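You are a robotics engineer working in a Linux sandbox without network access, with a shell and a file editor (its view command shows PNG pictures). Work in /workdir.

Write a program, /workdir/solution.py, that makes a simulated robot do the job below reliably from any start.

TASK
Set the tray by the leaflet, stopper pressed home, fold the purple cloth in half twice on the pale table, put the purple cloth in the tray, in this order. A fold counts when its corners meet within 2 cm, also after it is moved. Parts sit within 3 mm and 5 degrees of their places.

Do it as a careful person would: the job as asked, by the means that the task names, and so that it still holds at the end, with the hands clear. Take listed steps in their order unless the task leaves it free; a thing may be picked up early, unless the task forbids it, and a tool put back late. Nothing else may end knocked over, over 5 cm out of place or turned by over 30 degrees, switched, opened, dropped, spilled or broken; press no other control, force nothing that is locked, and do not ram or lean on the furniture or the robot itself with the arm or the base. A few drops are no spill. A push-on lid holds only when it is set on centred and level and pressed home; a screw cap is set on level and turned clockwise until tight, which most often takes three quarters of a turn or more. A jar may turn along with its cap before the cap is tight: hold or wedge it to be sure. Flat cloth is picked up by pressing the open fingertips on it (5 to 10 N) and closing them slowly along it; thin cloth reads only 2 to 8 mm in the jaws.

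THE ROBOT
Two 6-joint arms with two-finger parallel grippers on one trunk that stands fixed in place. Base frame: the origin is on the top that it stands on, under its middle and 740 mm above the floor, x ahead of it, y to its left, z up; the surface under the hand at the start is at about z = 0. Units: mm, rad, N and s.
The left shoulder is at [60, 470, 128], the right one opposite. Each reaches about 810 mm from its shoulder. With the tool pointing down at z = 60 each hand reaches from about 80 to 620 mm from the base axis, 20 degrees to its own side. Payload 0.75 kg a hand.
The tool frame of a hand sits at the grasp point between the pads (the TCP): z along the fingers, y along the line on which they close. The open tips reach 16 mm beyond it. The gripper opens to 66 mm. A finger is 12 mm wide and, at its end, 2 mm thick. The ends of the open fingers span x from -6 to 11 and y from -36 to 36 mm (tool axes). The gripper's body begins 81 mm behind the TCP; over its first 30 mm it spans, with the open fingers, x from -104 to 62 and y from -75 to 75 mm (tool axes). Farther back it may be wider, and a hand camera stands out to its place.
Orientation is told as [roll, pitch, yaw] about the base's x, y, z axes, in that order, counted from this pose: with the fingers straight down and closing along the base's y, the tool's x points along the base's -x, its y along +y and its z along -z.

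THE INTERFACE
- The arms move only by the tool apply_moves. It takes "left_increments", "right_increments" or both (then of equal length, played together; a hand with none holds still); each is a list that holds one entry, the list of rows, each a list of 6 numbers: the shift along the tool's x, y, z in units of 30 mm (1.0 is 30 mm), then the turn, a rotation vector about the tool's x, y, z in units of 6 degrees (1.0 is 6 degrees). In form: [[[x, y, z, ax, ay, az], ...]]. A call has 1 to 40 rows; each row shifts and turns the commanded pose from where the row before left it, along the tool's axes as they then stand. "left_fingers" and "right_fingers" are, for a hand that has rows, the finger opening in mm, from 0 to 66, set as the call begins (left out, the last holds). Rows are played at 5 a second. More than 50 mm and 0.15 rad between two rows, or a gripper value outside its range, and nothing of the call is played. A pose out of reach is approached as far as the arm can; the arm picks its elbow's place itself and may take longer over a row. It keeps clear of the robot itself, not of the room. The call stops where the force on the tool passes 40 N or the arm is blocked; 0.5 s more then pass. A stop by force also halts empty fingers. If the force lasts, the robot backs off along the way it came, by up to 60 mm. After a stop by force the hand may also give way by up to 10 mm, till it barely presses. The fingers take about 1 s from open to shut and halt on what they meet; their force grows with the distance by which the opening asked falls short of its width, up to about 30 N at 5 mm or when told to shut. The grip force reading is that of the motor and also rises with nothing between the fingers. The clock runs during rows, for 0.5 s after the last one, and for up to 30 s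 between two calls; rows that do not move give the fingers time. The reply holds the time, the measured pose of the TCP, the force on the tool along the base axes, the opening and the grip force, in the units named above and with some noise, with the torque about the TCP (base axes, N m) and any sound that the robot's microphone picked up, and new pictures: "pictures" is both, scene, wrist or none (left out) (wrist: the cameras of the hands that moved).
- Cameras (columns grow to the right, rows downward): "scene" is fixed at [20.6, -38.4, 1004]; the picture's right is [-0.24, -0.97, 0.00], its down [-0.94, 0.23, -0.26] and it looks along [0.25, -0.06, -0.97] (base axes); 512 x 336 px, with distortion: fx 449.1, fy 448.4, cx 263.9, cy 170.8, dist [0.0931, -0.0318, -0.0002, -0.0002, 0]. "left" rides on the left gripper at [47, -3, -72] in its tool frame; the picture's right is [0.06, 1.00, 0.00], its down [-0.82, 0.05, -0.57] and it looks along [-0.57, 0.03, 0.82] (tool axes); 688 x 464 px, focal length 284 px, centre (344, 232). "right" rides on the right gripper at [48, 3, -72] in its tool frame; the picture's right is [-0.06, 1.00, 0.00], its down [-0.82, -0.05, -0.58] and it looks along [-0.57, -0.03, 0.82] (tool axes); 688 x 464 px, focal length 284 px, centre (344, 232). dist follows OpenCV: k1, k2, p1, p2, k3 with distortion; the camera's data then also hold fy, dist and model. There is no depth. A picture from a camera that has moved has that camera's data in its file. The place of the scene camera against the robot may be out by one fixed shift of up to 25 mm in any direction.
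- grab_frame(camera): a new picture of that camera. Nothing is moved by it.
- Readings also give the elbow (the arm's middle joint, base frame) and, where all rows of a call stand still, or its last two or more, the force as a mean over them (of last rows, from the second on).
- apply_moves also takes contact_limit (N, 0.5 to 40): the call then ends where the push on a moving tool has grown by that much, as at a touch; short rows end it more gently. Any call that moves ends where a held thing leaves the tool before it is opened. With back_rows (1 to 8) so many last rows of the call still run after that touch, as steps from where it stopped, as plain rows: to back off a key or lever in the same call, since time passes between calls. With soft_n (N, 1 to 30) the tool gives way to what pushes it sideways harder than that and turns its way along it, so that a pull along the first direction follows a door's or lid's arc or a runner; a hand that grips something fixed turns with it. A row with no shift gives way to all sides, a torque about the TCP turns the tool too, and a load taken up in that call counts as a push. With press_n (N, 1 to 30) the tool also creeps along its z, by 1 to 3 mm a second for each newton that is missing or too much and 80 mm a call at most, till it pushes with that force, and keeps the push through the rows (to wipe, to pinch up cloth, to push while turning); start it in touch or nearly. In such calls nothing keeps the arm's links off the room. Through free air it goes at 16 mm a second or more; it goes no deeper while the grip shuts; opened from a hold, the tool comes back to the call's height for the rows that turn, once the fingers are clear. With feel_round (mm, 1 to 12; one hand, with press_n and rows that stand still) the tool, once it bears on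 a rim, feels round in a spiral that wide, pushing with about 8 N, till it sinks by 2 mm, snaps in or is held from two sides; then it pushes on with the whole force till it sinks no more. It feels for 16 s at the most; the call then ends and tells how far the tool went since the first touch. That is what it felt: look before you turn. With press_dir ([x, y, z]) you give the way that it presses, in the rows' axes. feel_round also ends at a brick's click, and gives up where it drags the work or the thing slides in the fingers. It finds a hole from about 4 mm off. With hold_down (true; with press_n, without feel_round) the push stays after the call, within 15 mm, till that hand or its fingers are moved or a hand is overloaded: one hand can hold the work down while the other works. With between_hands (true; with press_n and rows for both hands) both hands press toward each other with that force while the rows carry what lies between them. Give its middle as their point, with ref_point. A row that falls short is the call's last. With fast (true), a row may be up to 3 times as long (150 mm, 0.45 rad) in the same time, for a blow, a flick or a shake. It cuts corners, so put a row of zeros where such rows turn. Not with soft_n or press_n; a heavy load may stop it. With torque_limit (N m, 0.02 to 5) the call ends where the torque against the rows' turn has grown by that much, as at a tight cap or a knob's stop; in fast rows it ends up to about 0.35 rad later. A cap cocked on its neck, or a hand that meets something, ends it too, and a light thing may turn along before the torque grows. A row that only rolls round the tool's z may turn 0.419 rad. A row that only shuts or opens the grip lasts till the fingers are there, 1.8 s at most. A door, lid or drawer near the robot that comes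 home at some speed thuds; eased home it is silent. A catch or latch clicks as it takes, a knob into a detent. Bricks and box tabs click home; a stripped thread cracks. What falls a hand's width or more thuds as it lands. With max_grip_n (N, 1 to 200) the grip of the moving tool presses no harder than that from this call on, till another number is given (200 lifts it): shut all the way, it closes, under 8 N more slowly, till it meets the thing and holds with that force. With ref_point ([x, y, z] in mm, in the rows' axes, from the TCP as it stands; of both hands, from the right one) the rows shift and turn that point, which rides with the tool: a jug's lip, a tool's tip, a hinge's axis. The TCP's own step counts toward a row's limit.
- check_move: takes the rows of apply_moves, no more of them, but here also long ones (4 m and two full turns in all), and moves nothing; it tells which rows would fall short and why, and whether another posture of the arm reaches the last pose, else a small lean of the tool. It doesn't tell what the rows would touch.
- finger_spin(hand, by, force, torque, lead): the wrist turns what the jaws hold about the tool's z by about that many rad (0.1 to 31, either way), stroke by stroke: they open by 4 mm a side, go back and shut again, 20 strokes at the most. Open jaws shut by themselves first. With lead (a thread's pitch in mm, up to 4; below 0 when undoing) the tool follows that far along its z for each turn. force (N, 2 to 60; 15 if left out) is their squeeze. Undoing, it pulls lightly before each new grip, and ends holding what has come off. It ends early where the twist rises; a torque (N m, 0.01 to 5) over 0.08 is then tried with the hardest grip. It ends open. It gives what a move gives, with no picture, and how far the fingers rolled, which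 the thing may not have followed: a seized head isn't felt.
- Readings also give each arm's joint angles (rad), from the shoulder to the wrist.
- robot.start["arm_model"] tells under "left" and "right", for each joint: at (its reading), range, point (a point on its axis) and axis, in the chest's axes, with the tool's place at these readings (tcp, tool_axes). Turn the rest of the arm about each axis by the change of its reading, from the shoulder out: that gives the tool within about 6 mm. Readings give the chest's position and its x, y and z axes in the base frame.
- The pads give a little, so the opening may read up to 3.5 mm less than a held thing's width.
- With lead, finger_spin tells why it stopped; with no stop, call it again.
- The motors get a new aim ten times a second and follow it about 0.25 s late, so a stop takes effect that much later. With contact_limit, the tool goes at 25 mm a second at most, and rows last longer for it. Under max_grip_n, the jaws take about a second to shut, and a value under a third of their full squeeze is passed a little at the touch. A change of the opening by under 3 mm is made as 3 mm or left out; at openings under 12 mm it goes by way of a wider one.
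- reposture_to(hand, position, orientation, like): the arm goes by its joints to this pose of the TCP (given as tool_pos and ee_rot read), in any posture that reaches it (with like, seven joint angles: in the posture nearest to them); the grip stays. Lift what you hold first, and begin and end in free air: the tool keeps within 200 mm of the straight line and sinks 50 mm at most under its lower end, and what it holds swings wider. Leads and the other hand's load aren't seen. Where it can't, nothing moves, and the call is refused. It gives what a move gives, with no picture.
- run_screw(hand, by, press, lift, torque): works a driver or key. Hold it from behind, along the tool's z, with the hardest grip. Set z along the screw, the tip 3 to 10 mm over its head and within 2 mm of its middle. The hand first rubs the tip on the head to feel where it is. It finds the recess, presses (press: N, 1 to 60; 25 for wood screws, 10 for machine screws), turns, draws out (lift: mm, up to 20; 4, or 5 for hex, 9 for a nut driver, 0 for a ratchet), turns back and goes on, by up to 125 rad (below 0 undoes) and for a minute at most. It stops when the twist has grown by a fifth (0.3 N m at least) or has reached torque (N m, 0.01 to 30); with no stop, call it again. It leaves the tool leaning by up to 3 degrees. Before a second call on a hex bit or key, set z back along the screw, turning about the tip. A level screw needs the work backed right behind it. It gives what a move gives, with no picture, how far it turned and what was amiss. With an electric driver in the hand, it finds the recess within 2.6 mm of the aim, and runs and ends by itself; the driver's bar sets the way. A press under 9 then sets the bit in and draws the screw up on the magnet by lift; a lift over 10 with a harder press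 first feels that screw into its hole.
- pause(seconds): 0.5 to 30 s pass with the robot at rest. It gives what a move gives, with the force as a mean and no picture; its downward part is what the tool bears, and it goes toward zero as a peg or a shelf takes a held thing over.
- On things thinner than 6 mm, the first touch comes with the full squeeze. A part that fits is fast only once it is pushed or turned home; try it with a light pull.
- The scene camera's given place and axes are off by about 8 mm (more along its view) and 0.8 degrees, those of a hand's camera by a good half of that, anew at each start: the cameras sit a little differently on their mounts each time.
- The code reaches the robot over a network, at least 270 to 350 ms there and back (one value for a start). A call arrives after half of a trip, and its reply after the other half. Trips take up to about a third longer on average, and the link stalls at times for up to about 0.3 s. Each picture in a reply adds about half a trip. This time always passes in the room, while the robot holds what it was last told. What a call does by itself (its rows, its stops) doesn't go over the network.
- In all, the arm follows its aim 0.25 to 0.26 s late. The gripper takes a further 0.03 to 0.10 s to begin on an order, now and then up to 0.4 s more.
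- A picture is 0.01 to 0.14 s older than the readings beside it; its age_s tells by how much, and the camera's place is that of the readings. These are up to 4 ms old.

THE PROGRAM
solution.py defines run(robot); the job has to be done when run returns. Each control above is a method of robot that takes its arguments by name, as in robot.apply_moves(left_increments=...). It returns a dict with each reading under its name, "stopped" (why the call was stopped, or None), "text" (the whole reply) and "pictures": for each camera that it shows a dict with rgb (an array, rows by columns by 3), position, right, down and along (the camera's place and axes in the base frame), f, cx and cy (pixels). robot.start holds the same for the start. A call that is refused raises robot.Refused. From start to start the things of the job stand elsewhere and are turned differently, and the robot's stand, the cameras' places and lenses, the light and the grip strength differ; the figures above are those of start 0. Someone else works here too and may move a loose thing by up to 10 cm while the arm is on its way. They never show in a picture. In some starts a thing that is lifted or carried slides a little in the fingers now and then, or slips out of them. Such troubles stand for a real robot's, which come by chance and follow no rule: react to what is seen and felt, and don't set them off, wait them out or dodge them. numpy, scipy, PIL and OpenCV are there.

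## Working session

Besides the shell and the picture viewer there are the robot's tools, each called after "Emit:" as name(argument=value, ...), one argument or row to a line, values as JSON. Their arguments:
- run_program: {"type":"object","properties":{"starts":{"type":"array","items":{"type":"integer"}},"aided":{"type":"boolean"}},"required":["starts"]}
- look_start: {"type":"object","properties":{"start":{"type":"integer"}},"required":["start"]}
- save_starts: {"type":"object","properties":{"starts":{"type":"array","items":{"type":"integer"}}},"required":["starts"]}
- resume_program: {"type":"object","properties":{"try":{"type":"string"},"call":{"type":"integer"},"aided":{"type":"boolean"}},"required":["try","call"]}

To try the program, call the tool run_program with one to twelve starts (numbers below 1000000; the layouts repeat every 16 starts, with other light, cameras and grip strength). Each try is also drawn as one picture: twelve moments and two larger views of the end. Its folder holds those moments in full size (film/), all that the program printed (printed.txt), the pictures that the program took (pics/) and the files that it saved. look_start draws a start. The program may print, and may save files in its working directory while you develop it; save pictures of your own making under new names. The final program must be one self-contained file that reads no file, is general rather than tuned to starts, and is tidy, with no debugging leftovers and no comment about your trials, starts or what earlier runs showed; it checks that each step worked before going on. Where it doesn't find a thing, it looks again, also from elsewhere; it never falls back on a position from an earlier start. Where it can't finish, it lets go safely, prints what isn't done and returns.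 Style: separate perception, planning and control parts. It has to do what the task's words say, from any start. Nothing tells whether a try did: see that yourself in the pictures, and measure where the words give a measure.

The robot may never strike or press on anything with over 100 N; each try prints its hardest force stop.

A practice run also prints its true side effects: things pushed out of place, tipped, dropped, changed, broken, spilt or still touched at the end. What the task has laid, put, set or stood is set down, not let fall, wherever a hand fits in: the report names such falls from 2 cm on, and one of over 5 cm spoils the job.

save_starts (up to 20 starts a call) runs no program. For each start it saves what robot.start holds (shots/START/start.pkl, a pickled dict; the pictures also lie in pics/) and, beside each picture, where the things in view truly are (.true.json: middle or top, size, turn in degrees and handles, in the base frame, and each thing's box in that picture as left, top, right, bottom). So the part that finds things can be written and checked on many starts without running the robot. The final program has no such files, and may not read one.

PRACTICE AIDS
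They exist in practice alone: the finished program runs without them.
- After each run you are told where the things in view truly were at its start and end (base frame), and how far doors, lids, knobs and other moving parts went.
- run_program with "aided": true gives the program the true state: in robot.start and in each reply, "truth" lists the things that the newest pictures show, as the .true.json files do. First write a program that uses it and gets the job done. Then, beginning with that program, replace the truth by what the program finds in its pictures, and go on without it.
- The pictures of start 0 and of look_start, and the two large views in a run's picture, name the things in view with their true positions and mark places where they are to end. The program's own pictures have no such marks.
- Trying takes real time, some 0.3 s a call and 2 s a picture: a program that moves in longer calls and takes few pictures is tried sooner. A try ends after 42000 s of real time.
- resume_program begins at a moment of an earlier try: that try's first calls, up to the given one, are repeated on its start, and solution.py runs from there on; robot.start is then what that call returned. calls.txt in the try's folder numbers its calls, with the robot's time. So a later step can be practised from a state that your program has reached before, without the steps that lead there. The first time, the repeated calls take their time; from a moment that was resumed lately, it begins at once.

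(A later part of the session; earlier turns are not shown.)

```bash
cd /workdir && cat src/75_cloth_work.py | head -420
```

```text
# =============================================================================
# Control: the cloth
# =============================================================================

PATIENCE = 6000.0   # the time after which the cloth is not spread anew


class Rumpled(Setback):
    """The cloth has to be spread anew. Its argument is the view that shows this."""


@dataclass
class Hold:
    """A hand's pinch on the cloth."""
    axes: np.ndarray    # of the hand when it pinched
    body: float         # heading from the pinch into the cloth at that time
    span: float         # the opening for letting go

    def axes_for(self, body, lean=0.0):
        """The hand's axes at which the cloth leaves the pinch toward a heading, leaning back from it."""
        return tilting(body, -lean) @ turn((body - self.body) * UP) @ self.axes


class ClothWork:
    """Spreads the cloth, folds it twice and lays it in the tray."""

    def __init__(self, crew):
        self.crew, self.rig, self.arms, self.room = crew, crew.rig, crew.arms, crew.room
        self.holds = {}
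        self.misses = 0     # tries in a row that have not got hold of the heap
        self.laid = 1       # whether the cloth has last been laid ahead (1) or back (-1)
        self.loose = (0, 0)     # the direction in which its single corners lie, if that is known

    @property
    def centre(self):
        return work_centre(self.room)

    @property
    def leniency(self):
        """How much untidiness is put up with. It grows as the time runs out."""
        return float(ramp(self.rig.reply["clock"], 0, PATIENCE))

    # ---- looking -------------------------------------------------------------

    def overview(self):
        """The cloth from above, from four places over the work area."""
        views, (x, y) = [], self.centre
        self.rise(HANDS)
        for ahead in (-70, 60):
            self.rig.move({hand: Pose(np.array([x + ahead, y + 150 * side, 245]),
                                      hand_axes(-side * np.pi / 2, 0.08)) for hand, side in SIDE.items()},
                          fingers=dict.fromkeys(HANDS, FULL_OPEN), rest=2, pictures="wrist")
            views += [self.rig.picture(hand) for hand in HANDS]
        [keep(v, "over") for v in views]; show_top(TopView(views), "Tover"); say("overview", cl())  #D
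        return TopView(views)

    def wide_view(self):
        """The cloth wherever it lies."""
        self.crew.park(*HANDS)
        return TopView(self.crew.look_round(SURVEY))

    def close_view(self, hand, xy, yaw, height=120):
        """The cloth round a place, from one hand."""
        pose = leaning(self.room, self.arms[hand], at(xy - 25 * along(yaw), height), hand_axes(yaw))
        return TopView([self.crew.look(hand, pose, opening=FULL_OPEN)], self.room.level(xy) + 1.5)

    def tray_view(self):
        """The cloth in the tray, looking along each of its four edges from straight above."""
        box, views = self.room.compartment, []
        for quarter, aside in ((0, 70), (0, -70), (1, 80), (1, -80)):
            yaw = wrap(box.yaw, np.pi / 2) + quarter * np.pi / 2
            xy = box.centre - 30 * along(yaw) + aside * along(yaw + np.pi / 2)
            stand = leaning(self.room, self.arms["right"], at(xy, 170), hand_axes(yaw))
            views.append(self.crew.look("right", stand, opening=FULL_OPEN))
        return TopView(views, TRAY_FLOOR + 2.5, True)

    # ---- handling ------------------------------------------------------------

    def rise(self, hands, level=110):
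        low = {hand: raised(self.arms[hand], self.arms[hand].pose, level) for hand in hands
               if self.arms[hand].pose.p[2] < level - 10}
        if low:
            self.rig.move(low)

    def touch_down(self, poses, span):
        """Presses open finger tips on the cloth. Returns the poses that are then commanded."""
        def lifted(heights):
            return {hand: pose.shifted(heights[hand] * UP) for hand, pose in poses.items()}

        self.rig.move({hand: route(self.room, self.arms[hand], pose, hand_points(span))
                       for hand, pose in lifted(dict.fromkeys(poses, 60)).items()},
                      fingers=dict.fromkeys(poses, span))
        self.rig.move(lifted(dict.fromkeys(poses, 25)))
        self.rig.settle(lifted(dict.fromkeys(poses, 25)), 1.0, 2)
        depths = dict.fromkeys(poses, -1.5)
        for _ in range(5):
            pressed = lifted(depths)
            self.rig.move(pressed, step=10, touching=True)
            lags = {hand: self.arms[hand].pose.p[2] - pressed[hand].p[2] for hand in poses}
            light = [hand for hand in poses
                     if lags[hand] < 2 or lags[hand] < 5.5 and self.arms[hand].force[2] < 6]
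            if not light:
                break
            for hand in light:
                depths[hand] -= np.clip(3.2 - lags[hand], 1.5, 5.0)
        return pressed

    def lift_off(self, poses):
        """Lifts shut fingers just clear of the table. Returns the hands that hold cloth."""
        for _ in range(3):
            if not self.rig.move({hand: pose.shifted(10 * UP) for hand, pose in poses.items()}, step=8,
                                 rest=4, fingers=dict.fromkeys(poses, 0), touching=True):
                break
        for hand in poses:
            self.arms[hand].rebase(None, None)
        return [hand for hand in poses if self.arms[hand].opening > 1.0]

    def pinch(self, poses, span):
        """Pinches the cloth up with one hand or both. Returns the hands that hold it."""
        self.touch_down(poses, span)
        t0 = DEV["clock"]; down = [(self.arms[h].tips - poses[h].apply(TIPS), self.arms[h].force[2]) for h in poses]  #D
        self.rig.fingers(dict.fromkeys(poses, 0), rows=2)
        first = [self.arms[h].opening for h in poses]  #D
        holding = self.lift_off(poses)
        say("pinch", list(poses), span, down, DEV["clock"] - t0, first, [self.arms[h].opening for h in poses])  #D
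        return holding

    def make_way(self, holder, xy):
        """Leans a hand that holds the cloth back from a place at which the other hand is to work."""
        arm = self.arms[holder]
        lean = 1.3 * crowding(dist(arm.tips[:2], xy))
        if lean and holder in self.holds:
            axes = tilting(heading(arm.tips[:2] - xy), lean) @ hand_axes(arm.pose.yaw)
            self.rig.move({holder: leaning(self.room, arm, arm.tips, axes)})

    def take(self, hand, grip):
        """Looks closely and pinches the cloth; a tip is pinched across the line that halves it."""
        arm, body, prefer = self.arms[hand], grip.body, None if grip.at_tip else grip.body
        self.make_way(OTHER[hand], grip.spot)
        for span in (40, 44, 50, 56):
            yaw = pinch_pose(self.room, arm, grip.spot, body, prefer)[1]
            top = self.close_view(hand, grip.xy + 25 * grip.at_tip * along(body), yaw)
            if grip.at_tip:
                grip = Grip(top.tip(-along(body), grip.xy), body)
            spot = top.pinch_spot(grip.spot, body, span, 5 if grip.at_tip else 7)
            xy = grip.xy; show_top(top, "aim", [spot], box=(max(0, int(xy[0]) - 90), max(0, int(xy[0]) - 90) + 180, int(xy[1]) - 90, int(xy[1]) + 90))  #D
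            if finger_room(self.room, spot, body, span) < 10:
                break
            pose, prefer = pinch_pose(self.room, arm, spot, body, yaw)
            self.make_way(OTHER[hand], spot)
            if self.pinch({hand: pose}, span):
                self.holds[hand] = Hold(hand_axes(prefer), body, span)
                return
        raise Setback("the cloth cannot be pinched up")

    def carry(self, paths, bodies, step=20, rest=1, tilts=None, lean=0.0):
        """Moves the pinches through points; the cloth is to leave them toward the given headings."""
        poses = {}
        for hand, points in paths.items():
            axes = [self.holds[hand].axes_for(body, lean) for body in np.broadcast_to(bodies[hand], len(points))]
            poses[hand] = [leaning(self.room, self.arms[hand], point, tilt @ upright)
                           for point, upright, tilt in zip(points, axes, tilts or itertools.repeat(np.eye(3)))]
        self.rig.move(poses, step=step, rest=rest)
        say("holding", [(h, self.arms[h].opening, self.arms[h].grip) for h in paths])  #D
        if any(self.arms[hand].opening < 0.6 for hand in paths):
            raise Setback("the cloth has slipped out of the fingers")

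    def drape(self, folds, width, way=1):
        """Lifts the crease that the hands hold `width` apart, lays the cloth down by it and lets go."""
        left, right = (self.arms[hand].tips[:2] for hand in HANDS)
        plan = plan_drape(self.room, folds, way)
        self.laid, self.loose = way, plan.loose
        lifts, lays = plan.stations((left + right) / 2, heading(left - right))
        for stations, step, rest in ((lifts, 20, 5), (lays, 15, 1)):
            self.carry({hand: [station.tips(side, width) for station in stations]
                        for hand, side in SIDE.items()},
                       {hand: [station.across + np.pi * (side > 0) for station in stations]
                        for hand, side in SIDE.items()},
                       step, rest, [station.tilt for station in stations], 0.0 if folds else crowding(width))
            say("hung" if rest > 1 else "laid", folds, way, self.arms["left"].tips, cl()); rest > 1 and scene(self.rig, "hung")  #D
        if plan.tilt:
            self.release(HANDS, False)
        else:
            self.stroke_down(HANDS, plan.way)

    def stroke_down(self, hands, way, length=30):
        """Lets go of a crease that has been laid, and strokes it flat toward a heading."""
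        arms = {hand: self.arms[hand] for hand in hands}
        self.rig.fingers({hand: max(arm.opening + 9, 12) for hand, arm in arms.items()}, rows=2)
        self.rig.move({hand: leaning(self.room, arm, arm.tips + at(length * along(way), 6), arm.pose.R)
                       for hand, arm in arms.items()}, step=10, touching=True)
        self.draw_back(hands, dict.fromkeys(hands, 22))

    def draw_back(self, hands, fingers=None):
        for hand in hands:
            del self.holds[hand]
        self.rig.move({hand: raised(self.arms[hand], backed_off(self.arms[hand].pose, 70), 0)
                       for hand in hands}, step=20, fingers=fingers)

    def release(self, hands, press=True):
        """Lets go and draws back; with `press`, the tips open along the table."""
        if press:
            self.rig.move({hand: tips_at(at(self.arms[hand].tips, 0.0), self.arms[hand].pose.R)
                           for hand in hands}, step=8, touching=True)
        self.rig.fingers({hand: self.holds[hand].span for hand in hands}, rows=2)
        self.draw_back(hands)

    def lay_aside(self):
        """After a setback: lowers what the hands still hold over the work area, and lets go."""
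        (x, y), self.holds = self.centre, {}
        holding = [hand for hand, arm in self.arms.items() if arm.shut and 0.6 < arm.opening < 14]
        try:
            if len(holding) == 1 and self.arms[holding[0]].tips[2] > 40:
                hand, arm = holding[0], self.arms[holding[0]]
                self.crew.park(OTHER[hand])
                axes, end = hand_axes(arm.pose.yaw), (x, y + 70 * SIDE[hand])
                points = at(arm.tips, max(arm.tips[2], 300)), at(end, 300), at(end, 50)
                self.rig.move({hand: [leaning(self.room, arm, point, axes) for point in points]}, step=20)
        except Setback:
            pass
        self.crew.put_everything_down()

    def move_off(self, part):
        """Lifts the heap off a part, or just away if the part is unknown, and lowers it elsewhere."""
        room, heap = self.room, self.room.cloth
        if not len(heap.base):
            raise Setback("the cloth cannot be seen")
        near = heap.base.mean(0) if part is None else part.centre[:2]
        spots = heap.base[(heap.distance(at_level(heap.base, 28)) < 2)
                          & (room.clearance(at_level(heap.base, 30)) > 28)]
        xy = min(spots if len(spots) else heap.base, key=lambda spot: dist(spot, near))
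        hand = "left" if xy[1] > -10 else "right"
        self.crew.park(OTHER[hand])
        line = heading(near - xy)
        try:
            pose, yaw = pinch_pose(room, self.arms[hand], xy, line)
        except Setback:
            line = self.arms[hand].bearing(xy)
            pose, yaw = pinch_pose(room, self.arms[hand], xy, line)
        if not (self.pinch({hand: pose}, 40) or self.pinch({hand: pose}, 50)):
            raise Setback("the cloth cannot be pinched up")
        self.holds[hand] = Hold(hand_axes(yaw), line, 44)
        places, gaps = room.free_spots((250, 400), (-140, 80), cloth=False)
        gaps = np.minimum(gaps, np.linalg.norm(places - near, axis=1) - 30)
        place = places[np.argmax(np.minimum(gaps, 130) + 0.15 * places[:, 0])]
        self.carry({hand: [at(xy, 160), at(xy, 340), at(place, 370)]}, {hand: line}, 20, 3)
        self.carry({hand: [at(place, 200), at(place, 55)]}, {hand: line})
        self.release([hand], False)

    # ---- spreading -----------------------------------------------------------

    def stretch_out(self, hand, hang=375):
        """Lays the cloth out in a line by one pinch. Returns a view, its far tip and its length."""
        side, (x, y), arm = SIDE[hand], self.centre, self.arms[hand]
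        body = {hand: -side * np.pi / 2}
        start, end = np.array([x - 30, y - side * 110]), np.array([x - 30, y + side * (hang - 75)])
        self.crew.park(OTHER[hand])
        lift = 300 if self.room.tray.aside(arm.tips) < -10 and arm.tips[2] < 35 else 120
        self.carry({hand: [at(arm.tips, lift), at((x - 30, y), hang + 45)]}, body, 30, 4)
        self.carry({hand: laying_path(start, end, hang, 50)}, body, 25)
        stand = np.array([x - 30, y + side * min(10, hang - 290)])
        top = self.close_view(OTHER[hand], stand, side * np.pi / 2, 200)
        tip = top.far_tip(arm.tips[:2], body[hand])
        length = dist(tip, arm.tips[:2]) + 0.5 * arm.tips[2]
        show_top(top, "Tline", [tip]); say("line", hand, length, cl())  #D
        if side * tip[1] > 55 and length < min(hang - 60, 290):
            return self.stretch_out(hand, max(length + 30, 200))
        return top, tip, length

    def change_over(self, holder, grip):
        """One hand lets go, and the other takes the cloth if it can. Returns the hand that holds it then."""
        taker = holder if grip_merit(self.room, self.arms[OTHER[holder]], grip) is None else OTHER[holder]
        self.release([holder], False)
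        self.crew.park(OTHER[taker])
        self.take(taker, grip)
        return taker

    def lay_diagonal(self, hand, ahead):
        """Lays the cloth that is held near two opposite corners down ahead (1) or back (-1).

        Frees one hand. Returns a view and the tip that the cloth trails, a corner between those two.
        """
        other, side, (x, y) = OTHER[hand], SIDE[hand], self.centre
        width = dist(self.arms[hand].tips, self.arms[other].tips)
        lanes = {hand: y + side * width / 2, other: y - side * width / 2}
        bodies = {hand: -side * (np.pi / 2 + 0.33 * ahead), other: side * (np.pi / 2 + 0.83 * ahead)}
        (start, end), lean = (115, x + 130) if ahead > 0 else (x + 150, x - 130), crowding(width - 25)
        self.carry({name: [at((x, lane), 260)] for name, lane in lanes.items()}, bodies, 25, 4, lean=lean)
        self.carry({name: laying_path(np.array([start, lanes[name]]), np.array([end, lanes[name]]), 210, height)
                    for name, height in ((hand, 20), (other, 42))}, bodies, lean=lean)
        self.release([hand], False)
        stand = np.array([x - 70 * ahead, y + side * max(15, 170 - width / 2)])
        top = self.close_view(hand, stand, -side * (np.pi / 2 - 0.97 * ahead), 200)
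        return top, top.tip((-ahead, 0))

    def open_out(self, hand, top, tip):
        """From a line, takes the two ends of a crease along the stripes and lays the cloth open by it.

        If the second end does not show, the cloth is taken by a new tip; the hand on it is returned.
        """
        other, corner = OTHER[hand], top.corner(tip)
        way = 0.0 if top.is_striped_along(corner.hem(0.0)[1], tip, 80) else np.pi
        first = corner_grip(top, tip, way)
        if grip_merit(self.room, self.arms[other], first) is None:
            return self.change_over(hand, Grip(tip, top.inward(tip, 60)))
        self.take(other, first)
        self.holds[other].body = corner.hem(way)[1]
        top, tip = self.lay_diagonal(hand, np.cos(way))
        second = corner_grip(top, tip, SIDE[hand] * np.pi / 2)
        reach = dist(top.corner(tip).point, self.arms[other].tips[:2])
        show_top(top, "Tpair", [second.xy]); say("pair", reach, "sm"[int(way > 1)] + "ht"[first.at_tip] + "ht"[second.at_tip] + "x="[int(top.is_striped_along(second.body, tip, 80))] * (not second.at_tip), cl())  #D
        if second.at_tip or not (215 - 20 * first.at_tip < reach < 315 and top.is_striped_along(second.body, tip, 80)):
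            return self.change_over(other, Grip(tip, top.inward(tip, 60)))
        self.take(hand, second)
        sure = reach > 245 and not first.at_tip
        self.drape(0, min(CLOTH - 26, np.inf if sure else dist(self.arms[hand].tips, self.arms[other].tips)))
        return None

    def spread(self, top):
        """Goes hand over hand until the cloth lies in a long line, and opens it out from there."""
        grips = first_grips(self.room, self.arms, top, self.loose)
        if not grips:
            raise Setback("the cloth lies where the fingers cannot take it")
        hand, grip = grips[self.misses % len(grips)]
        self.misses += 1
        show_top(top, "Tfirst", [grip.xy]); say("SPREAD", self.misses, hand, grip.xy, grip.at_tip, len(grips), cl())  #D
        self.crew.park(OTHER[hand])
        self.take(hand, grip)
        enough = 310
        for _ in range(10):
            top, tip, length = self.stretch_out(hand)
            self.misses, self.loose = 0, (0, 0)
            if length < enough:
                hand, enough = self.change_over(hand, Grip(tip, top.inward(tip, 60))), max(enough - 25, 235)
            else:
                hand, enough = self.open_out(hand, top, tip), 290
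            if not hand:
                return
        raise Setback("no two corners of the cloth can be found")

    # ---- smoothing -----------------------------------------------------------

    def stroke_out(self, hand, corner, gap):
        """Opens a corner that is turned over: one finger pins the cloth, the other sweeps outward."""
        arm = self.arms[hand]
        (span, first), *steps = stroking_poses(self.room, arm, corner, gap).items()
        push = self.touch_down({hand: first}, span)[hand].p - first.p
        for opening, pose in steps:
            self.rig.move({hand: pose.shifted(push)}, fingers={hand: opening}, touching=True)
        self.rig.move({hand: backed_off(arm.pose, 30)}, step=15, touching=True)
        arm.rebase(None, None)
        say("stroked", cl())  #D

    def bend_back(self, hand, corner, tip):
        """Takes the curl out of a corner whose tip stands up."""
        arm = self.arms[hand]
        grip, *path = bending_poses(self.room, arm, corner, tip)
        self.crew.travel(hand, grip.shifted(30 * UP), opening=36)
        self.rig.settle({hand: grip.shifted(30 * UP)}, 1.0, 2)
        self.rig.move({hand: grip}, step=10, touching=True)
        self.rig.fingers({hand: 0}, rows=2)
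        self.rig.fingers({hand: 0}, rows=2)
        say("grabbed", arm.opening, arm.tips - grip.apply(TIPS)); keep(self.rig.look(hand), "ear")  #D
        if arm.opening > 0.5:
            self.rig.move({hand: path[:2]}, step=10, rest=2, touching=True)
            keep(self.rig.look(hand), "ear")  #D
            self.rig.move({hand: path[2:]}, step=10, touching=True)
        self.rig.fingers({hand: 12}, rows=2)
        self.rig.move({hand: backed_off(arm.pose, 60)}, step=15, touching=True)
        arm.rebase(None, None)
        say("bent", true_tip(corner))  #D

    def straighten(self, hand, corner, gap):
        """Flattens a corner that falls short by `gap`. Returns False if it is curled under."""
        self.crew.park(OTHER[hand])
        if gap > 28:
            self.stroke_out(hand, corner, gap)
        if gap > 14:
            self.stroke_out(hand, corner, min(gap, 24))
        yaw = pinch_pose(self.room, self.arms[hand], corner.point, corner.bisector + np.pi / 2)[1]
        stands = [at(corner.point + inward * along(corner.bisector) + 20 * along(yaw), 45) for inward in (118, 52)]
        views = [self.crew.look(hand, leaning(self.room, self.arms[hand], stand, hand_axes(yaw)), opening=FULL_OPEN)
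                 for stand in stands]
        tip, pointed = corner_shape(views, corner)
        if tip is not None:
            self.bend_back(hand, corner, tip)
        return pointed or tip is not None

    def open_view(self):
        """An overview of the cloth lying open. It folds well only if the first fold runs along the stripes."""
        top = self.overview()
        if not (top.opened and top.is_striped_along(np.pi / 2, top.opened.centre, 150)
                and top.bluntness(self.laid) < 50):
            raise Rumpled(top)
        return top

    def straightened_view(self):
        """An overview of the open cloth with its free corners flattened, and by how much they are curled under.

        A corner that points upward seems to fall shorter than it does.
        """
        top, upward = self.open_view(), dict.fromkeys(HANDS, False)
        if top.bluntness(self.laid) >= EAR:
            for hand, corner in top.free_corners(self.laid).items():
                if top.gap(corner.point) >= EAR:
                    with suppress(Setback):
                        upward[hand] = self.straighten(hand, corner, top.gap(corner.point))
            top = self.open_view()
        return top, max(top.gap(corner.point) - 7 * upward[hand]
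                        for hand, corner in top.free_corners(self.laid).items())

    def smooth(self):
        """Turns the open cloth over until its free hem and the one on its flap have both been seen clean.

        A hem with a corner that is curled under is next laid the other way, which turns it up.
        """
        flap_is_clean = flap_is_curled = False
        for turns in range(20):
            if DEV["clock"] > DEV["until"] + 200: raise Unfinished("time")  #D
            top, curl = self.straightened_view()
```

```bash
cd /workdir && sed -n 410,612p src/75_cloth_work.py
```

```text
                        for hand, corner in top.free_corners(self.laid).items())

    def smooth(self):
        """Turns the open cloth over until its free hem and the one on its flap have both been seen clean.

        A hem with a corner that is curled under is next laid the other way, which turns it up.
        """
        flap_is_clean = flap_is_curled = False
        for turns in range(20):
            if DEV["clock"] > DEV["until"] + 200: raise Unfinished("time")  #D
            top, curl = self.straightened_view()
            curled = self.laid > 0 and curl > EAR + 1 + min(turns / 3, 3)
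            clean = self.laid > 0 and not curled and top.hems_are_straight(1)
            if clean and flap_is_clean and top.opened.size[0] > CLOTH - FLAP - 13:
                return top
            if turns > 3 and not (top.hems_are_straight(self.laid) or curled or self.laid < 0):
                raise Rumpled(top)
            if self.fold(top, top.opened, 0, -1 if flap_is_curled else 1):
                flap_is_clean, flap_is_curled = clean, curled
        raise Rumpled(self.overview())

    # ---- folding and stowing -------------------------------------------------

    def still_there(self, top, poses):
        """Brings the hands over their poses and looks whether the cloth lies as it did."""
        self.rig.move({hand: pose.shifted(60 * UP) for hand, pose in poses.items()}, pictures="wrist")
        [keep(self.rig.picture(hand), "hover") for hand in poses]  #D
        return TopView([self.rig.picture(hand) for hand in poses]).agrees_with(top)

    def take_crease(self, poses, bodies):
        """Pinches a single layer with both hands."""
        holding = self.pinch(poses, 44)
        if len(holding) < 2:
            holding += self.pinch({hand: pose for hand, pose in poses.items() if hand not in holding}, 48)
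        self.holds = {hand: Hold(hand_axes(poses[hand].yaw), bodies[hand], 44) for hand in holding}

    def take_ridge(self, poses, bodies):
        """Takes two layers with both hands.

        Only where the layers are joined does a pinch get both. Lifted there, they rise into a
        ridge. The other hand runs its fingers down this, to sharpen it, and clamps its foot.
        """
        first = closed_side(self.room)
        second = OTHER[first]
        if not (self.pinch({first: poses[first]}, 50) or self.pinch({first: poses[first]}, 50)):
            return
        self.holds[first] = Hold(poses[first].R, bodies[first], 14)
        ridge = sloping(poses, first)
        crest = ridge[first].apply(TIPS) - ridge[second].apply(TIPS)
        run = crest - NEAREST * unit(crest)
        self.rig.move({first: ridge[first], second: ridge[second].shifted(40 * UP)}, step=10)
        for height, opening, share in ((5, 56, 1), (8, 30, 1), (11, 12, 1), (16, 12, 0), (18, 0, 0)):
            lifted = {first: ridge[first].shifted(1.12 * height * UP),
                      second: ridge[second].shifted(height * UP + share * run)}
            self.rig.move(lifted, step=10 if opening > 50 else 2, fingers={second: opening}, touching=True)
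            keep(self.rig.look(second), "tent"); say("tent", self.arms[first].opening, self.arms[second].opening, cl())  #D
        self.rig.fingers({second: 0}, rows=2)
        self.holds[second] = Hold(poses[second].R, bodies[second], 14)
        if self.arms[second].opening < 2.2:
            self.release([second], False)
        keep(self.rig.look(first), "two")  #D

    def fold(self, top, sheet, folds, way=1):
        """Lays the cloth anew so that it has so many folds; with none, ahead (way 1) or back (-1).

        Returns False if it has been left lying, because it was moved or a pinch has failed.
        """
        ends = crease_ends(self.room, top, sheet, folds, self.laid)
        poses = crease_poses(self.room, self.arms, ends)
        for hand, pose in poses.items():
            self.crew.travel(hand, pose.shifted((0, SIDE[hand] * 110, 90)), opening=FULL_OPEN)
        if self.still_there(top, poses):
            take = self.take_crease if folds < 2 else self.take_ridge
            take(poses, {hand: heading(ends[OTHER[hand]] - ends[hand]) for hand in HANDS})
        taken = len(self.holds) == 2
        if taken:
            self.drape(folds, dist(*ends.values()) - 2, way)
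        elif self.holds:
            self.release(list(self.holds))
        self.rig.move({hand: raised(arm, arm.pose.shifted((0, SIDE[hand] * 100, 0)), 130)
                       for hand, arm in self.arms.items()})
        return taken

    def scoop(self, poses, outward):
        """Clamps all layers of a fold: the inner finger stays put and the outer one sweeps the edge up."""
        arm, lead, ((span, first), *steps, (_, last)) = self.arms["right"], 0.0, poses.items()
        push, out = self.touch_down({"right": first}, span)["right"].p - first.p, at(along(outward), 0)
        for opening, pose in steps:
            self.rig.move({"right": pose.shifted(push - lead * out)}, fingers={"right": opening}, touching=True)
            lead = np.clip(lead + 0.7 * (arm.tips - pose.apply(TIPS)) @ out, -4, 6)
            say("step", arm.opening, arm.tips - pose.apply(TIPS), arm.force)  #D
        self.rig.move({"right": last.shifted(push - lead * out)}, fingers={"right": 0}, touching=True, rest=4)
        self.rig.fingers({"right": 0}, rows=2)
        self.lift_off({"right": arm.pose})
        keep(self.rig.look("right"), "scoop"); say("scooped", arm.opening, spread(), cl())  #D

    def stow(self, top, sheet, depth, roll):
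        """Carries the packet by its last fold into the tray. Returns False if it is still on the table."""
        arm, outward = self.arms["right"], sheet.yaw
        edge = top.edge(sheet.centre, along(outward))
        pose, yaw = pinch_pose(self.room, arm, edge, outward + np.pi / 2, outward + np.pi / 2, roll)
        self.crew.park("left")
        self.crew.travel("right", pose.shifted(70 * UP), opening=FULL_OPEN)
        if not self.still_there(top, {"right": pose}):
            return False
        self.scoop(scoop_poses(pose.R, edge, outward, depth, roll), outward)
        self.holds["right"] = Hold(hand_axes(yaw), outward + np.pi, 14)
        if not 1.5 < arm.opening < 5.6:
            self.stroke_down(["right"], outward)
            return False
        path, ways = stowing_path(self.room, arm.tips[:2], outward)
        self.carry({"right": path}, {"right": ways + np.pi}, 14)
        keep(self.rig.look("right"), "scoop"); say("over", spread(), cl())  #D
        self.stroke_down(["right"], ways[-1], 24)
        return True

    def is_stowed(self):
        """Whether the cloth lies within the compartment, with the outline of a good double fold."""
        top = self.tray_view()
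        show_top(top, "Ttray", box=(40, 560, -520, 230)); say("tray", cl())  #D
        return bool(top.folded(2, 0.2 + self.leniency)) and self.room.compartment.aside(top.outline).max() < 3

    def corner_height(self, top, corner):
        """Looks across the cloth, from low down, at how high a corner stands."""
        hand, outward = closed_side(self.room), corner.bisector + np.pi
        stand = leaning(self.room, self.arms[hand], at(corner.point - 200 * along(outward), 32), hand_axes(outward))
        self.crew.park(OTHER[hand])
        say("stand", np.degrees(angle_between(stand.R[:, 2], -UP)))  #D
        return height_by_shadow(self.crew.look(hand, stand, opening=FULL_OPEN), top, corner)

    def press_flat(self, top, corner, highest):
        """Presses a corner that stands up, unless it is beyond `highest`. Returns whether it then lies low."""
        hand, height = OTHER[closed_side(self.room)], self.corner_height(top, corner)
        say("HEIGHT", height, highest, cl())  #D
        for inset, low in ((34, 7), (42, 10)):
            if low < height < highest:
                pose = pressing_pose(self.room, self.arms[hand], corner, inset)
                self.crew.park(OTHER[hand])
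                self.touch_down({hand: pose}, 36)
                self.rig.move({hand: pose.shifted(30 * UP)}, step=10, touching=True)
                self.arms[hand].rebase(None, None)
                height = self.corner_height(top, corner)
                say("HEIGHT", height, "pressed", cl())  #D
        return height < min(highest, 10 + 8 * self.leniency)

    def folded_view(self, folds):
        """An overview of the cloth, which must have the outline of so many folds, and that outline."""
        top = self.overview()
        sheet = top.folded(folds, 1.1 + self.leniency / 2)
        if not sheet:
            raise Rumpled(top)
        return top, sheet

    def first_fold(self):
        for _ in range(3):
            top = self.smooth()
            if self.fold(top, top.opened, 1):
                return

    def second_fold(self):
        """The far corner ends underneath, where it would turn over unseen if it were sharply bent."""
        for _ in range(4):
            top, sheet = self.folded_view(1)
            far, near = open_corners(self.room, sheet)
            if not (self.press_flat(top, far, 8 + 12 * self.leniency) and self.press_flat(top, near, np.inf)):
                raise Rumpled(top)
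            if self.fold(top, sheet, 2):
                return

    def put_in_tray(self, before_stowing):
        for depth, roll in SCOOPS:
            top, sheet = self.folded_view(2)
            before_stowing()
            if self.stow(top, sheet, depth, roll):
                if self.is_stowed():
                    return
                raise Setback("the cloth does not lie well in the tray")
        raise Rumpled(self.overview())

    def do(self, before_stowing):
        """Starts afresh from spreading until the folded cloth is seen in the tray."""
        top = None
        while self.leniency < 1:
            if DEV["clock"] > DEV["until"]: break  #D
            self.room.cloth = None
            try:
                if not top:
                    self.lay_aside()
                self.spread(top or self.wide_view())
                self.first_fold()
                self.second_fold()
                self.put_in_tray(before_stowing)
                say("DONE", spread())  #D
                if DEV["clock"] < DEV["again"]: top = None; continue  #D
                return
            except Rumpled as rumpled:
                top = rumpled.args[0]
            except Setback:
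                say("SETBACK", sys.exc_info()[1])  #D
                top = None
        raise Unfinished("the cloth is not folded twice and in the tray")
```

```bash
cd /workdir && cat src/30_cloth_seeing.py && cat src/65_crew.py
```

```text
# =============================================================================
# Perception: the cloth
# =============================================================================

CLOTH = 290.0       # the cloth's side
FLAP = 48.0         # the strip that is doubled over while the cloth hangs open between the hands
EAR = 9.0           # a corner that falls short by more than this is curled
QUADRANTS = np.array([(1, 1), (-1, 1), (-1, -1), (1, -1)])


def grown(mask, radius):
    return ndimage.distance_transform_edt(~mask) <= radius if mask.any() else mask


def largest_patch(mask):
    labels, count = ndimage.label(mask)
    if not count:
        return mask
    return ndimage.binary_fill_holes(labels == np.argmax(np.bincount(labels.ravel())[1:]) + 1)


def cloth_pixels(view, dark_ground=False):
    """Masks of the purple cloth with its white stripes, and of bare wood."""
    red, blue, light = view.tints
    glare = grown(~grown(view.rgb[..., 1] < 250, 6), 6)
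    sunlit = (view.rgb[..., 2] > 248) & (blue + view.cast[1] > 0.08) & (red > 0.04)
    clear = view.clear & ~glare
    purple = ndimage.binary_opening(((blue > 0.24) & (red > -0.12) & (light > 45) | sunlit) & clear,
                                    iterations=2)
    cloth = grown(purple, 12) & (blue > 0.0) & (red > -0.15) & clear
    if dark_ground and purple.any():
        cloth &= light > np.where(purple, 0.4, 0.6) * np.median(light[purple])
    cloth = ndimage.binary_propagation(purple & cloth, mask=ndimage.binary_opening(cloth))
    wood = (blue < -0.04) & (red > 0.04) & (light > 50)
    return cloth, view.clear & ~cloth & (dark_ground | wood | glare)


def shirt_pixels(view):
    red, blue, light = view.tints
    yellow = ndimage.binary_opening((blue < -0.45) & (red < -0.55 * blue) & (light > 30), iterations=3)
    return grown(yellow, 8)


class Heap:
    """The space that a heap of cloth may take up: a mound over the footprint that the views show."""

    STEP = 8.0

    def __init__(self, views, masks, area, height, smoothing):
        xs, ys = np.arange(*area[:2], self.STEP), np.arange(*area[2:], self.STEP)
        spots = lattice(xs, ys)
        base = (vote(views, masks, at_level(spots, 3.0)) > 0.65).reshape(len(xs), len(ys))
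        base = largest_patch(~grown(~grown(largest_patch(base), smoothing), smoothing))
        tops = np.minimum(10 + 1.3 * self.STEP * ndimage.distance_transform_edt(base), height) * base
        self.base = spots[base.ravel()]
        self.tree = cKDTree(np.concatenate([at_level(spots[tops.ravel() > z], z)
                                            for z in np.arange(3.0, height, self.STEP)]))

    def distance(self, points):
        return np.minimum(self.tree.query(points, distance_upper_bound=150)[0], 150) - self.STEP / 2


@dataclass
class Corner:
    """The place where two hems meet at a right angle, or would if the tip were not curled."""
    point: np.ndarray
    bisector: float

    def hem(self, toward):
        """The headings along the hem that runs more toward a direction, and from it into the cloth."""
        side = np.sign(wrap(toward - self.bisector))
        return self.bisector + side * np.pi / 4, self.bisector - side * np.pi / 4


class TopView:
    """The cloth's outline on the table at one pixel per mm, carved from several views."""

    CORNER, SIZE = np.array([0.0, -520.0]), (600, 940)

    def __init__(self, views, level=1.5, dark_ground=False):
        grid = np.stack([*np.meshgrid(*map(np.arange, self.SIZE), indexing="ij")], -1) + self.CORNER
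        grid = np.concatenate([grid, np.full(self.SIZE + (1,), level)], -1)
        cloth, bare = np.zeros(self.SIZE, np.float32), np.zeros(self.SIZE, np.float32)
        self.rgb, sharpest = np.zeros(self.SIZE + (3,), np.uint8), np.zeros(self.SIZE)
        for view in views:
            pixels = view.project(grid).astype(np.float32)
            masks = np.dstack([*cloth_pixels(view, dark_ground), view.clear]).astype(np.float32)
            masks = cv2.remap(masks, pixels, None, cv2.INTER_LINEAR)
            weight = (view.camera.p[2] / np.sum((grid - view.camera.p) ** 2, -1) * 300) ** 2
            cloth += weight * masks[..., 0]
            bare += weight * masks[..., 1]
            better = weight * (masks[..., 2] > 0.99) > sharpest
            self.rgb[better] = cv2.remap(view.rgb, pixels, None, cv2.INTER_LINEAR)[better]
            sharpest[better] = weight[better]
        self.bare = bare > 0.6 * cloth + 1e-3
        self.cloth = largest_patch(ndimage.binary_opening((cloth > 0.01) & ~self.bare))
        self.depth = (ndimage.distance_transform_edt(self.cloth)
                      - ndimage.distance_transform_edt(~self.cloth))
        contours = cv2.findContours(self.cloth.astype(np.uint8), cv2.RETR_EXTERNAL,
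                                    cv2.CHAIN_APPROX_NONE)[0]
        if not contours:
            raise Setback("the cloth cannot be seen")
        self.outline = max(contours, key=len)[:, 0, ::-1] + self.CORNER

    def sample(self, image, points):
        return ndimage.map_coordinates(image, (np.asarray(points, float) - self.CORNER).T, order=1)

    def gap(self, point):
        """How far a point lies outside the cloth."""
        return -self.sample(self.depth, [point])[0]

    @cached_property
    def spots(self):
        return np.argwhere(self.cloth) + self.CORNER

    def agrees_with(self, earlier):
        """Whether the cloth still lies where an earlier view has shown it."""
        changed = self.bare & (earlier.depth > 7) | self.cloth & (earlier.depth < -25)
        say("changed", changed.sum())  #D
        return changed.sum() < 500

    def tip(self, direction, near=None, radius=45):
        """The outline's farthest point in a direction, if need be of those near a place."""
        points = self.outline
        if near is not None:
            points = points[np.linalg.norm(points - near, axis=1) < radius]
        if not len(points):
            raise Setback("the cloth is not where it should be")
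        reach = points @ unit(direction)
        return points[reach > reach.max() - 1.0].mean(0)

    def far_tip(self, origin, toward):
        """The tip that lies farthest from a place toward a heading; a clean corner is preferred."""
        tips = [self.tip(along(toward + swerve)) for swerve in (0.0, -0.5, 0.5)]
        return max(tips, key=lambda tip: dist(tip, origin) + 25 * self.is_corner(tip))

    def inward(self, point, radius=40):
        """The heading from a point of the outline into the cloth."""
        spots = self.spots - point
        return heading(spots[np.linalg.norm(spots, axis=1) < radius].mean(0))

    def filled_angle(self, tip, inner, outer):
        """The angle that the cloth fills round a tip between two radii, in degrees."""
        radii = np.linalg.norm(self.spots - tip, axis=1)
        return np.degrees(np.sum((inner <= radii) & (radii < outer)) * 2 / (outer ** 2 - inner ** 2))

    def is_corner(self, tip):
        """Whether the cloth fills a right angle at a tip, as a corner that is not curled does."""
        return all(80 < self.filled_angle(tip, *ring) < 112 for ring in ((12, 25), (25, 45)))

    def weave(self, point, radius):
        """The heading of the stripes round a point, to which all hems run parallel or square."""
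        pale = ndimage.gaussian_filter(self.rgb[..., 1] / (self.rgb[..., 2] + 1.0), 1.5)
        spots = self.spots[np.linalg.norm(self.spots - point, axis=1) < radius]
        spots = spots[self.sample(self.depth, spots) > 7]
        dx, dy = (self.sample(slope, spots) for slope in np.gradient(pale))
        return np.angle(-np.sum((dx + 1j * dy) ** 2)) / 2

    def is_striped_along(self, way, point, radius):
        return abs(wrap(self.weave(point, radius) - way, np.pi)) < np.pi / 4

    def corner(self, tip):
        """The corner at a tip of the outline."""
        inward = self.inward(tip, 60)
        bisector = inward + wrap(self.weave(tip, 80) + np.pi / 4 - inward, np.pi / 2)
        axes = along(bisector + np.array([np.pi / 4, -np.pi / 4]))
        points = self.outline[np.linalg.norm(self.outline - tip, axis=1) < 60]
        return Corner(np.percentile(points @ axes.T, 10, axis=0) @ axes, bisector)

    def edge(self, start, direction):
        """The last point of the cloth on a line from `start`."""
        line = start + np.arange(0, 260, 0.5)[:, None] * unit(direction)
        inside = np.flatnonzero(self.sample(self.depth, line) > 0.5)
        if not len(inside):
            raise Setback("the cloth is not where it should be")
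        return line[inside[-1]]

    def pinch_spot(self, target, yaw, span, margin=5.0):
        """The place nearest to `target` where both open finger tips bear on cloth."""
        offsets = lattice(np.arange(-70, 71), np.arange(-70, 71))
        spots = target + offsets[np.argsort(np.linalg.norm(offsets, axis=1))]
        for aside in (-1, 0, 1):
            foot = aside * (span / 2 + 1) * along(yaw + np.pi / 2)
            spots = spots[self.sample(self.depth, spots + foot) >= margin]
        if not len(spots):
            raise Setback("there is no place to pinch the cloth")
        return spots[0]

    def rectangle(self, size):
        """The rectangle of about a given size that runs along the most of the outline."""
        points = self.outline[::3]

        def score(rows, width):
            local = np.einsum("nmi,nji->nmj", points - rows[:, None, :2],
                              along(rows[:, 2:3] + np.array([0, np.pi / 2])))
            beyond = (np.abs(local) - rows[:, None, 3:] / 2).max(-1)
            return (np.exp(-(beyond / width) ** 2) - ramp(beyond, width, 4 * width)).mean(1)

        shifts = np.arange(-30, 31, 10)
        rows = lattice(*(c + shifts for c in self.spots.mean(0)), np.radians(np.arange(-45, 45, 5)), size[:1], size[1:])
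        best = rows[np.argmax(score(rows, 10))]
        for width in (8, 4):
            best, support = climb(lambda rows: score(rows, width), best, [3, 3, 0.02, 4, 4], 4)
        return Slab((*best[3:], 0), best[:2], best[2], support)

    def flaws(self, sheet):
        """How far the cloth falls short of a rectangle's corners, and misses points along its sides."""
        corners = np.array([sheet.point(*(sign * sheet.size[:2] / 2)) for sign in QUADRANTS])
        sides = np.linspace(corners, np.roll(corners, -1, 0), 21)[3:-3]
        return -self.sample(self.depth, corners), np.abs(self.sample(self.depth, sides.reshape(-1, 2))).reshape(-1, 4).T

    @cached_property
    def opened(self):
        """The cloth as a rectangle if it lies more or less open, with a flap at one side; else None."""
        sheet = self.rectangle(np.array([len(self.spots) / CLOTH, CLOTH]))
        c, (l, n, r, _) = self.flaws(sheet); say("opened", sheet.centre, np.array(sheet.size[:2]), np.degrees(sheet.yaw), sheet.support, c, l[3:].max(), n.max(), r[:-3].max())  #D
        return sheet if sheet.size[0] > 180 and abs(sheet.size[1] - CLOTH) < 25 and sheet.support > 0.4 else None

    def free_corners(self, laid):
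        """By their side, the corners that trail when the open cloth is laid ahead (1) or back (-1)."""
        sheet = self.opened
        return {hand: Corner(sheet.point(-laid * sheet.size[0] / 2, side * sheet.size[1] / 2),
                             sheet.yaw + np.arctan2(-side, laid)) for hand, side in SIDE.items()}

    def bluntness(self, laid):
        return max(self.gap(corner.point) for corner in self.free_corners(laid).values())

    def hems_are_straight(self, laid):
        """Whether the open cloth's hems are straight everywhere but at its flap."""
        one, free, other, _ = self.flaws(replace(self.opened, yaw=self.opened.yaw + np.pi * (laid < 0)))[1]
        return max(*one[3:], *free, *other[:-3]) < 7.5 and -9 < self.opened.size[1] - CLOTH < 12

    def folded(self, folds, leniency):
        """The cloth as a rectangle, if it has the clean outline that so many folds give; else None.

        Layers that miss each other make a folded side too long, by half of what they miss.
        """
        halved = np.array([folds > 1, True])
        size = CLOTH / (1 + halved)
        sheet = self.rectangle(size)
        (corners, sides), excess = self.flaws(sheet), sheet.size[:2] - size
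        say("sheet", folds, sheet.centre, excess, np.degrees(sheet.yaw), sheet.support, corners, sides.max(1), spread())  #D
        clean = (corners.max() < 9 + 5 * leniency and sides.max() < 4.5 + 2.5 * leniency
                 and sheet.support > 0.85 - 0.15 * leniency)
        return sheet if clean and np.all((-9 < excess) & (excess < np.where(halved, 8 + 2 * leniency, 12))) else None


def height_by_shadow(view, top, corner):
    """About how high a corner stands, by how much more of the table it hides from a low camera than from above."""
    outward = -along(corner.bisector)
    foot, shadow = (seen.tip(outward, corner.point, 80) for seen in (top, TopView([view], 0.0)))
    return (shadow - foot) @ outward * view.camera.p[2] / dist(view.camera.p[:2], shadow)


def corner_shape(views, corner):
    """From two low views across the cloth: a corner's tip if it stands up, and whether it comes to a point."""
    outward, cameras = -along(corner.bisector), np.array([view.camera.p for view in views])
    tops = [TopView([view], 0.0) for view in views]
    shadows = np.array([at(top.tip(outward, corner.point, 60), 0) for top in tops])
    tip = nearest_to_rays(cameras, unit(shadows - cameras), np.zeros(len(views), int), 1)[0]
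    beyond, aside = (tip[:2] - corner.point) @ np.array([outward, along(corner.bisector + np.pi / 2)]).T
    pointed = tops[0].filled_angle(shadows[0, :2], 12, 25) < 117 and beyond + tip[2] > -12
    say("TIP", np.array([beyond, aside, tip[2]]), true_tip(corner), pointed)  #D
    stands = (9.3 if pointed else 12) < tip[2] < 35 and beyond + tip[2] > -9 and abs(aside) < 11
    return tip if stands else None, pointed
# =============================================================================
# Control: looking round and travelling
# =============================================================================

# Survey poses of the left hand: x, y, z, yaw, lean and its heading. The right hand mirrors them.
SURVEY = [(340, 170, 190, -0.3, 0.45, -0.4), (240, 150, 250, -0.7, 0.25, -0.7),
          (170, 190, 240, 0.1, 0.0, 0.0), (300, 265, 240, -0.3, 0.3, -0.2),
          (290, 350, 230, -1.5, 0.0, 0.0), (400, 330, 190, -1.0, 0.3, -1.4),
          (340, 290, 240, 0.5, 0.15, -2.2), (330, 370, 220, 1.4, 0.0, 0.0),
          (320, 170, 160, 0.4, 0.45, -0.1)]
SECOND_SURVEY = [(330, 160, 175, -0.9, 0.4, -0.2), (280, 180, 200, 0.5, 0.35, -0.2),
                 (210, 150, 220, -1.3, 0.15, -1.0), (290, 230, 220, -0.9, 0.3, -0.6),
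                 (380, 340, 200, -0.2, 0.1, -0.8), (360, 240, 180, -0.6, 0.4, -0.5)]
NEAR_SURVEY = [(170, 175, 160, -1.57, 0.0, 0.0), (230, 215, 170, -2.1, 0.0, 0.0)]


class Crew:
    """Both arms together with what they know of the room."""

    def __init__(self, robot):
        self.rig = Rig(robot)
        self.arms = self.rig.arms
        self.room = None

    def look_round(self, poses):
        views = []
        for x, y, z, yaw, lean, toward in poses:
            self.rig.move({hand: Pose(np.array([x, side * y - 30.0, z]),
                                      hand_axes(side * yaw, lean, side * toward))
                           for hand, side in SIDE.items()},
                          fingers=dict.fromkeys(HANDS, FULL_OPEN), pictures="wrist")
            views += [self.rig.picture(hand) for hand in HANDS]
            [keep(v, "survey") for v in views[-2:]]  #D
        return views

    def calibrate(self):
        """Finds the true poses of hands and cameras, and the leaflet. Returns the views taken."""
        views = []
        for poses in (SURVEY, SECOND_SURVEY):
            views += self.look_round(poses)
            fit = Calibration(views, {hand: arm.chain for hand, arm in self.arms.items()},
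                              {hand: arm.nominal_mount for hand, arm in self.arms.items()})
            good = fit.solve()
            leaflet = None if fit.points is None else Leaflet.through(fit.points)
            say("cal", good, leaflet, len(fit.points), fit.doubt[:, 3:5].max(0) * 1000)  #D
            if good and leaflet:
                break
        if not leaflet:
            raise Unfinished("the leaflet cannot be seen")
        for hand, arm in self.arms.items():
            arm.offsets, arm.mount = fit.result(hand)
            arm.cast = colour_cast([view for view in views if view.hand == hand])
        save_cal(self.rig, "cal.pkl")  #D
        self.room = Room(leaflet)
        return [self.arms[view.hand].corrected(view) for view in views]

    def map_room(self, views):
        """Notes the tray, the board and the two heaps of cloth."""
        room = self.room
        room.tray, rings = find_tray(views)
        room.parts.update(rings)
        room.board = find_board(views)
        room.shirt = Heap(views, [shirt_pixels(view) for view in views], (40, 640, 180, 760), 125, 9)
        self.map_cloth(views)

    def map_cloth(self, views):
        self.room.cloth = Heap(views, [cloth_pixels(view)[0] for view in views], TABLE_AREA, 80, 2)

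    def survey(self, thorough=False):
        """Looks at the whole table again."""
        self.park(*HANDS)
        views = self.look_round(SURVEY + (SECOND_SURVEY + NEAR_SURVEY) * thorough)
        self.map_room(views)
        return views

    def travel(self, hand, goal, held=None, opening=None, but=(), **options):
        """Takes a hand to a pose by a clear route."""
        arm = self.arms[hand]
        points = hand_points(max(arm.opening, opening or 0))
        if held:
            points, but = np.concatenate([points, held.surface()]), [held.shape, *but]
        self.rig.move({hand: route(self.room, arm, goal, points, but)}, step=35 if held else 45,
                      fingers=None if opening is None else {hand: opening}, **options)

    def step_aside(self, hand):
        """Slides a hand that stands close to the other one toward its own side."""
        arm = self.arms[hand]
        if cdist(*(each.pose.apply(HAND_BODY) for each in self.arms.values())).min() < 50:
            goal = raised(arm, arm.pose.shifted((0, SIDE[hand] * 70, 0)), 90)
            if arm.margin(goal) > 0.02 and self.room.clearance(goal.apply(hand_points(arm.opening))).min() > 10:
                self.rig.move({hand: goal}, step=20, parting=True)

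    def park(self, *hands):
        """Takes hands out of the way, each to its own side."""
        for hand in hands:
            self.step_aside(hand)
            goal = Pose(np.array([310.0, SIDE[hand] * 430, 215]), hand_axes(-0.3 * SIDE[hand]))
            if dist(self.arms[hand].pose.p, goal.p) > 20:
                self.travel(hand, goal)

    def look(self, hand, pose, **options):
        self.travel(hand, pose, pictures="wrist", rest=2, **options)
        keep(self.rig.picture(hand), "look")  #D
        return self.rig.picture(hand)

    def inspect(self, hand, pose, **options):
        """Pictures of the spot at a pose's finger tips: from both sides, then from behind it."""
        arm, points = self.arms[hand], hand_points(FULL_OPEN)
        stands = [Pose(pose.apply((-20, aside, -75)), pose.R) for aside in (45, -45)]
        stands = [stand for stand in stands if arm.margin(stand) > 0.05
                  and self.room.clearance(stand.apply(points)).min() > 8]
        return [self.look(hand, stand, **options) for stand in stands + [backed_off(pose, 60)]]

    def press_down(self, hand, pose, lag, deepest=9.0):
        """Lowers a hand to a pose and on until it trails by `lag`. Returns its height over the pose."""
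        arm, depth = self.arms[hand], lag + 0.5
        while True:
            stop = self.rig.move({hand: pose.shifted(-depth * UP)}, step=4, touching=True)
            height = arm.pose.p[2] - pose.p[2]
            if stop or height + depth > lag or depth >= deepest:
                return height
            depth = min(lag + 1.5 - height, deepest)

    def put_everything_down(self):
        """Lowers whatever the hands hold until it bears, lets go and draws back."""
        holding = [hand for hand, arm in self.arms.items() if arm.shut and arm.opening > 0.6]
        for hand in holding:
            arm = self.arms[hand]
            while arm.tips[2] > 6:
                drop = min(arm.tips[2] - 3, 12)
                goal = raised(arm, arm.pose.shifted(-drop * UP), 0)
                if arm.margin(goal) < 0.02 or self.rig.move({hand: goal}, step=6, touching=True):
                    break
                if arm.pose.p[2] - goal.p[2] > min(drop - 2, 4):
                    break
            self.rig.fingers({hand: min(arm.opening + 25, FULL_OPEN)})
        for hand, arm in self.arms.items():
            if arm.tips[2] < 100:
                self.rig.move({hand: raised(arm, backed_off(arm.pose, 25), 110)}, step=15)
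```

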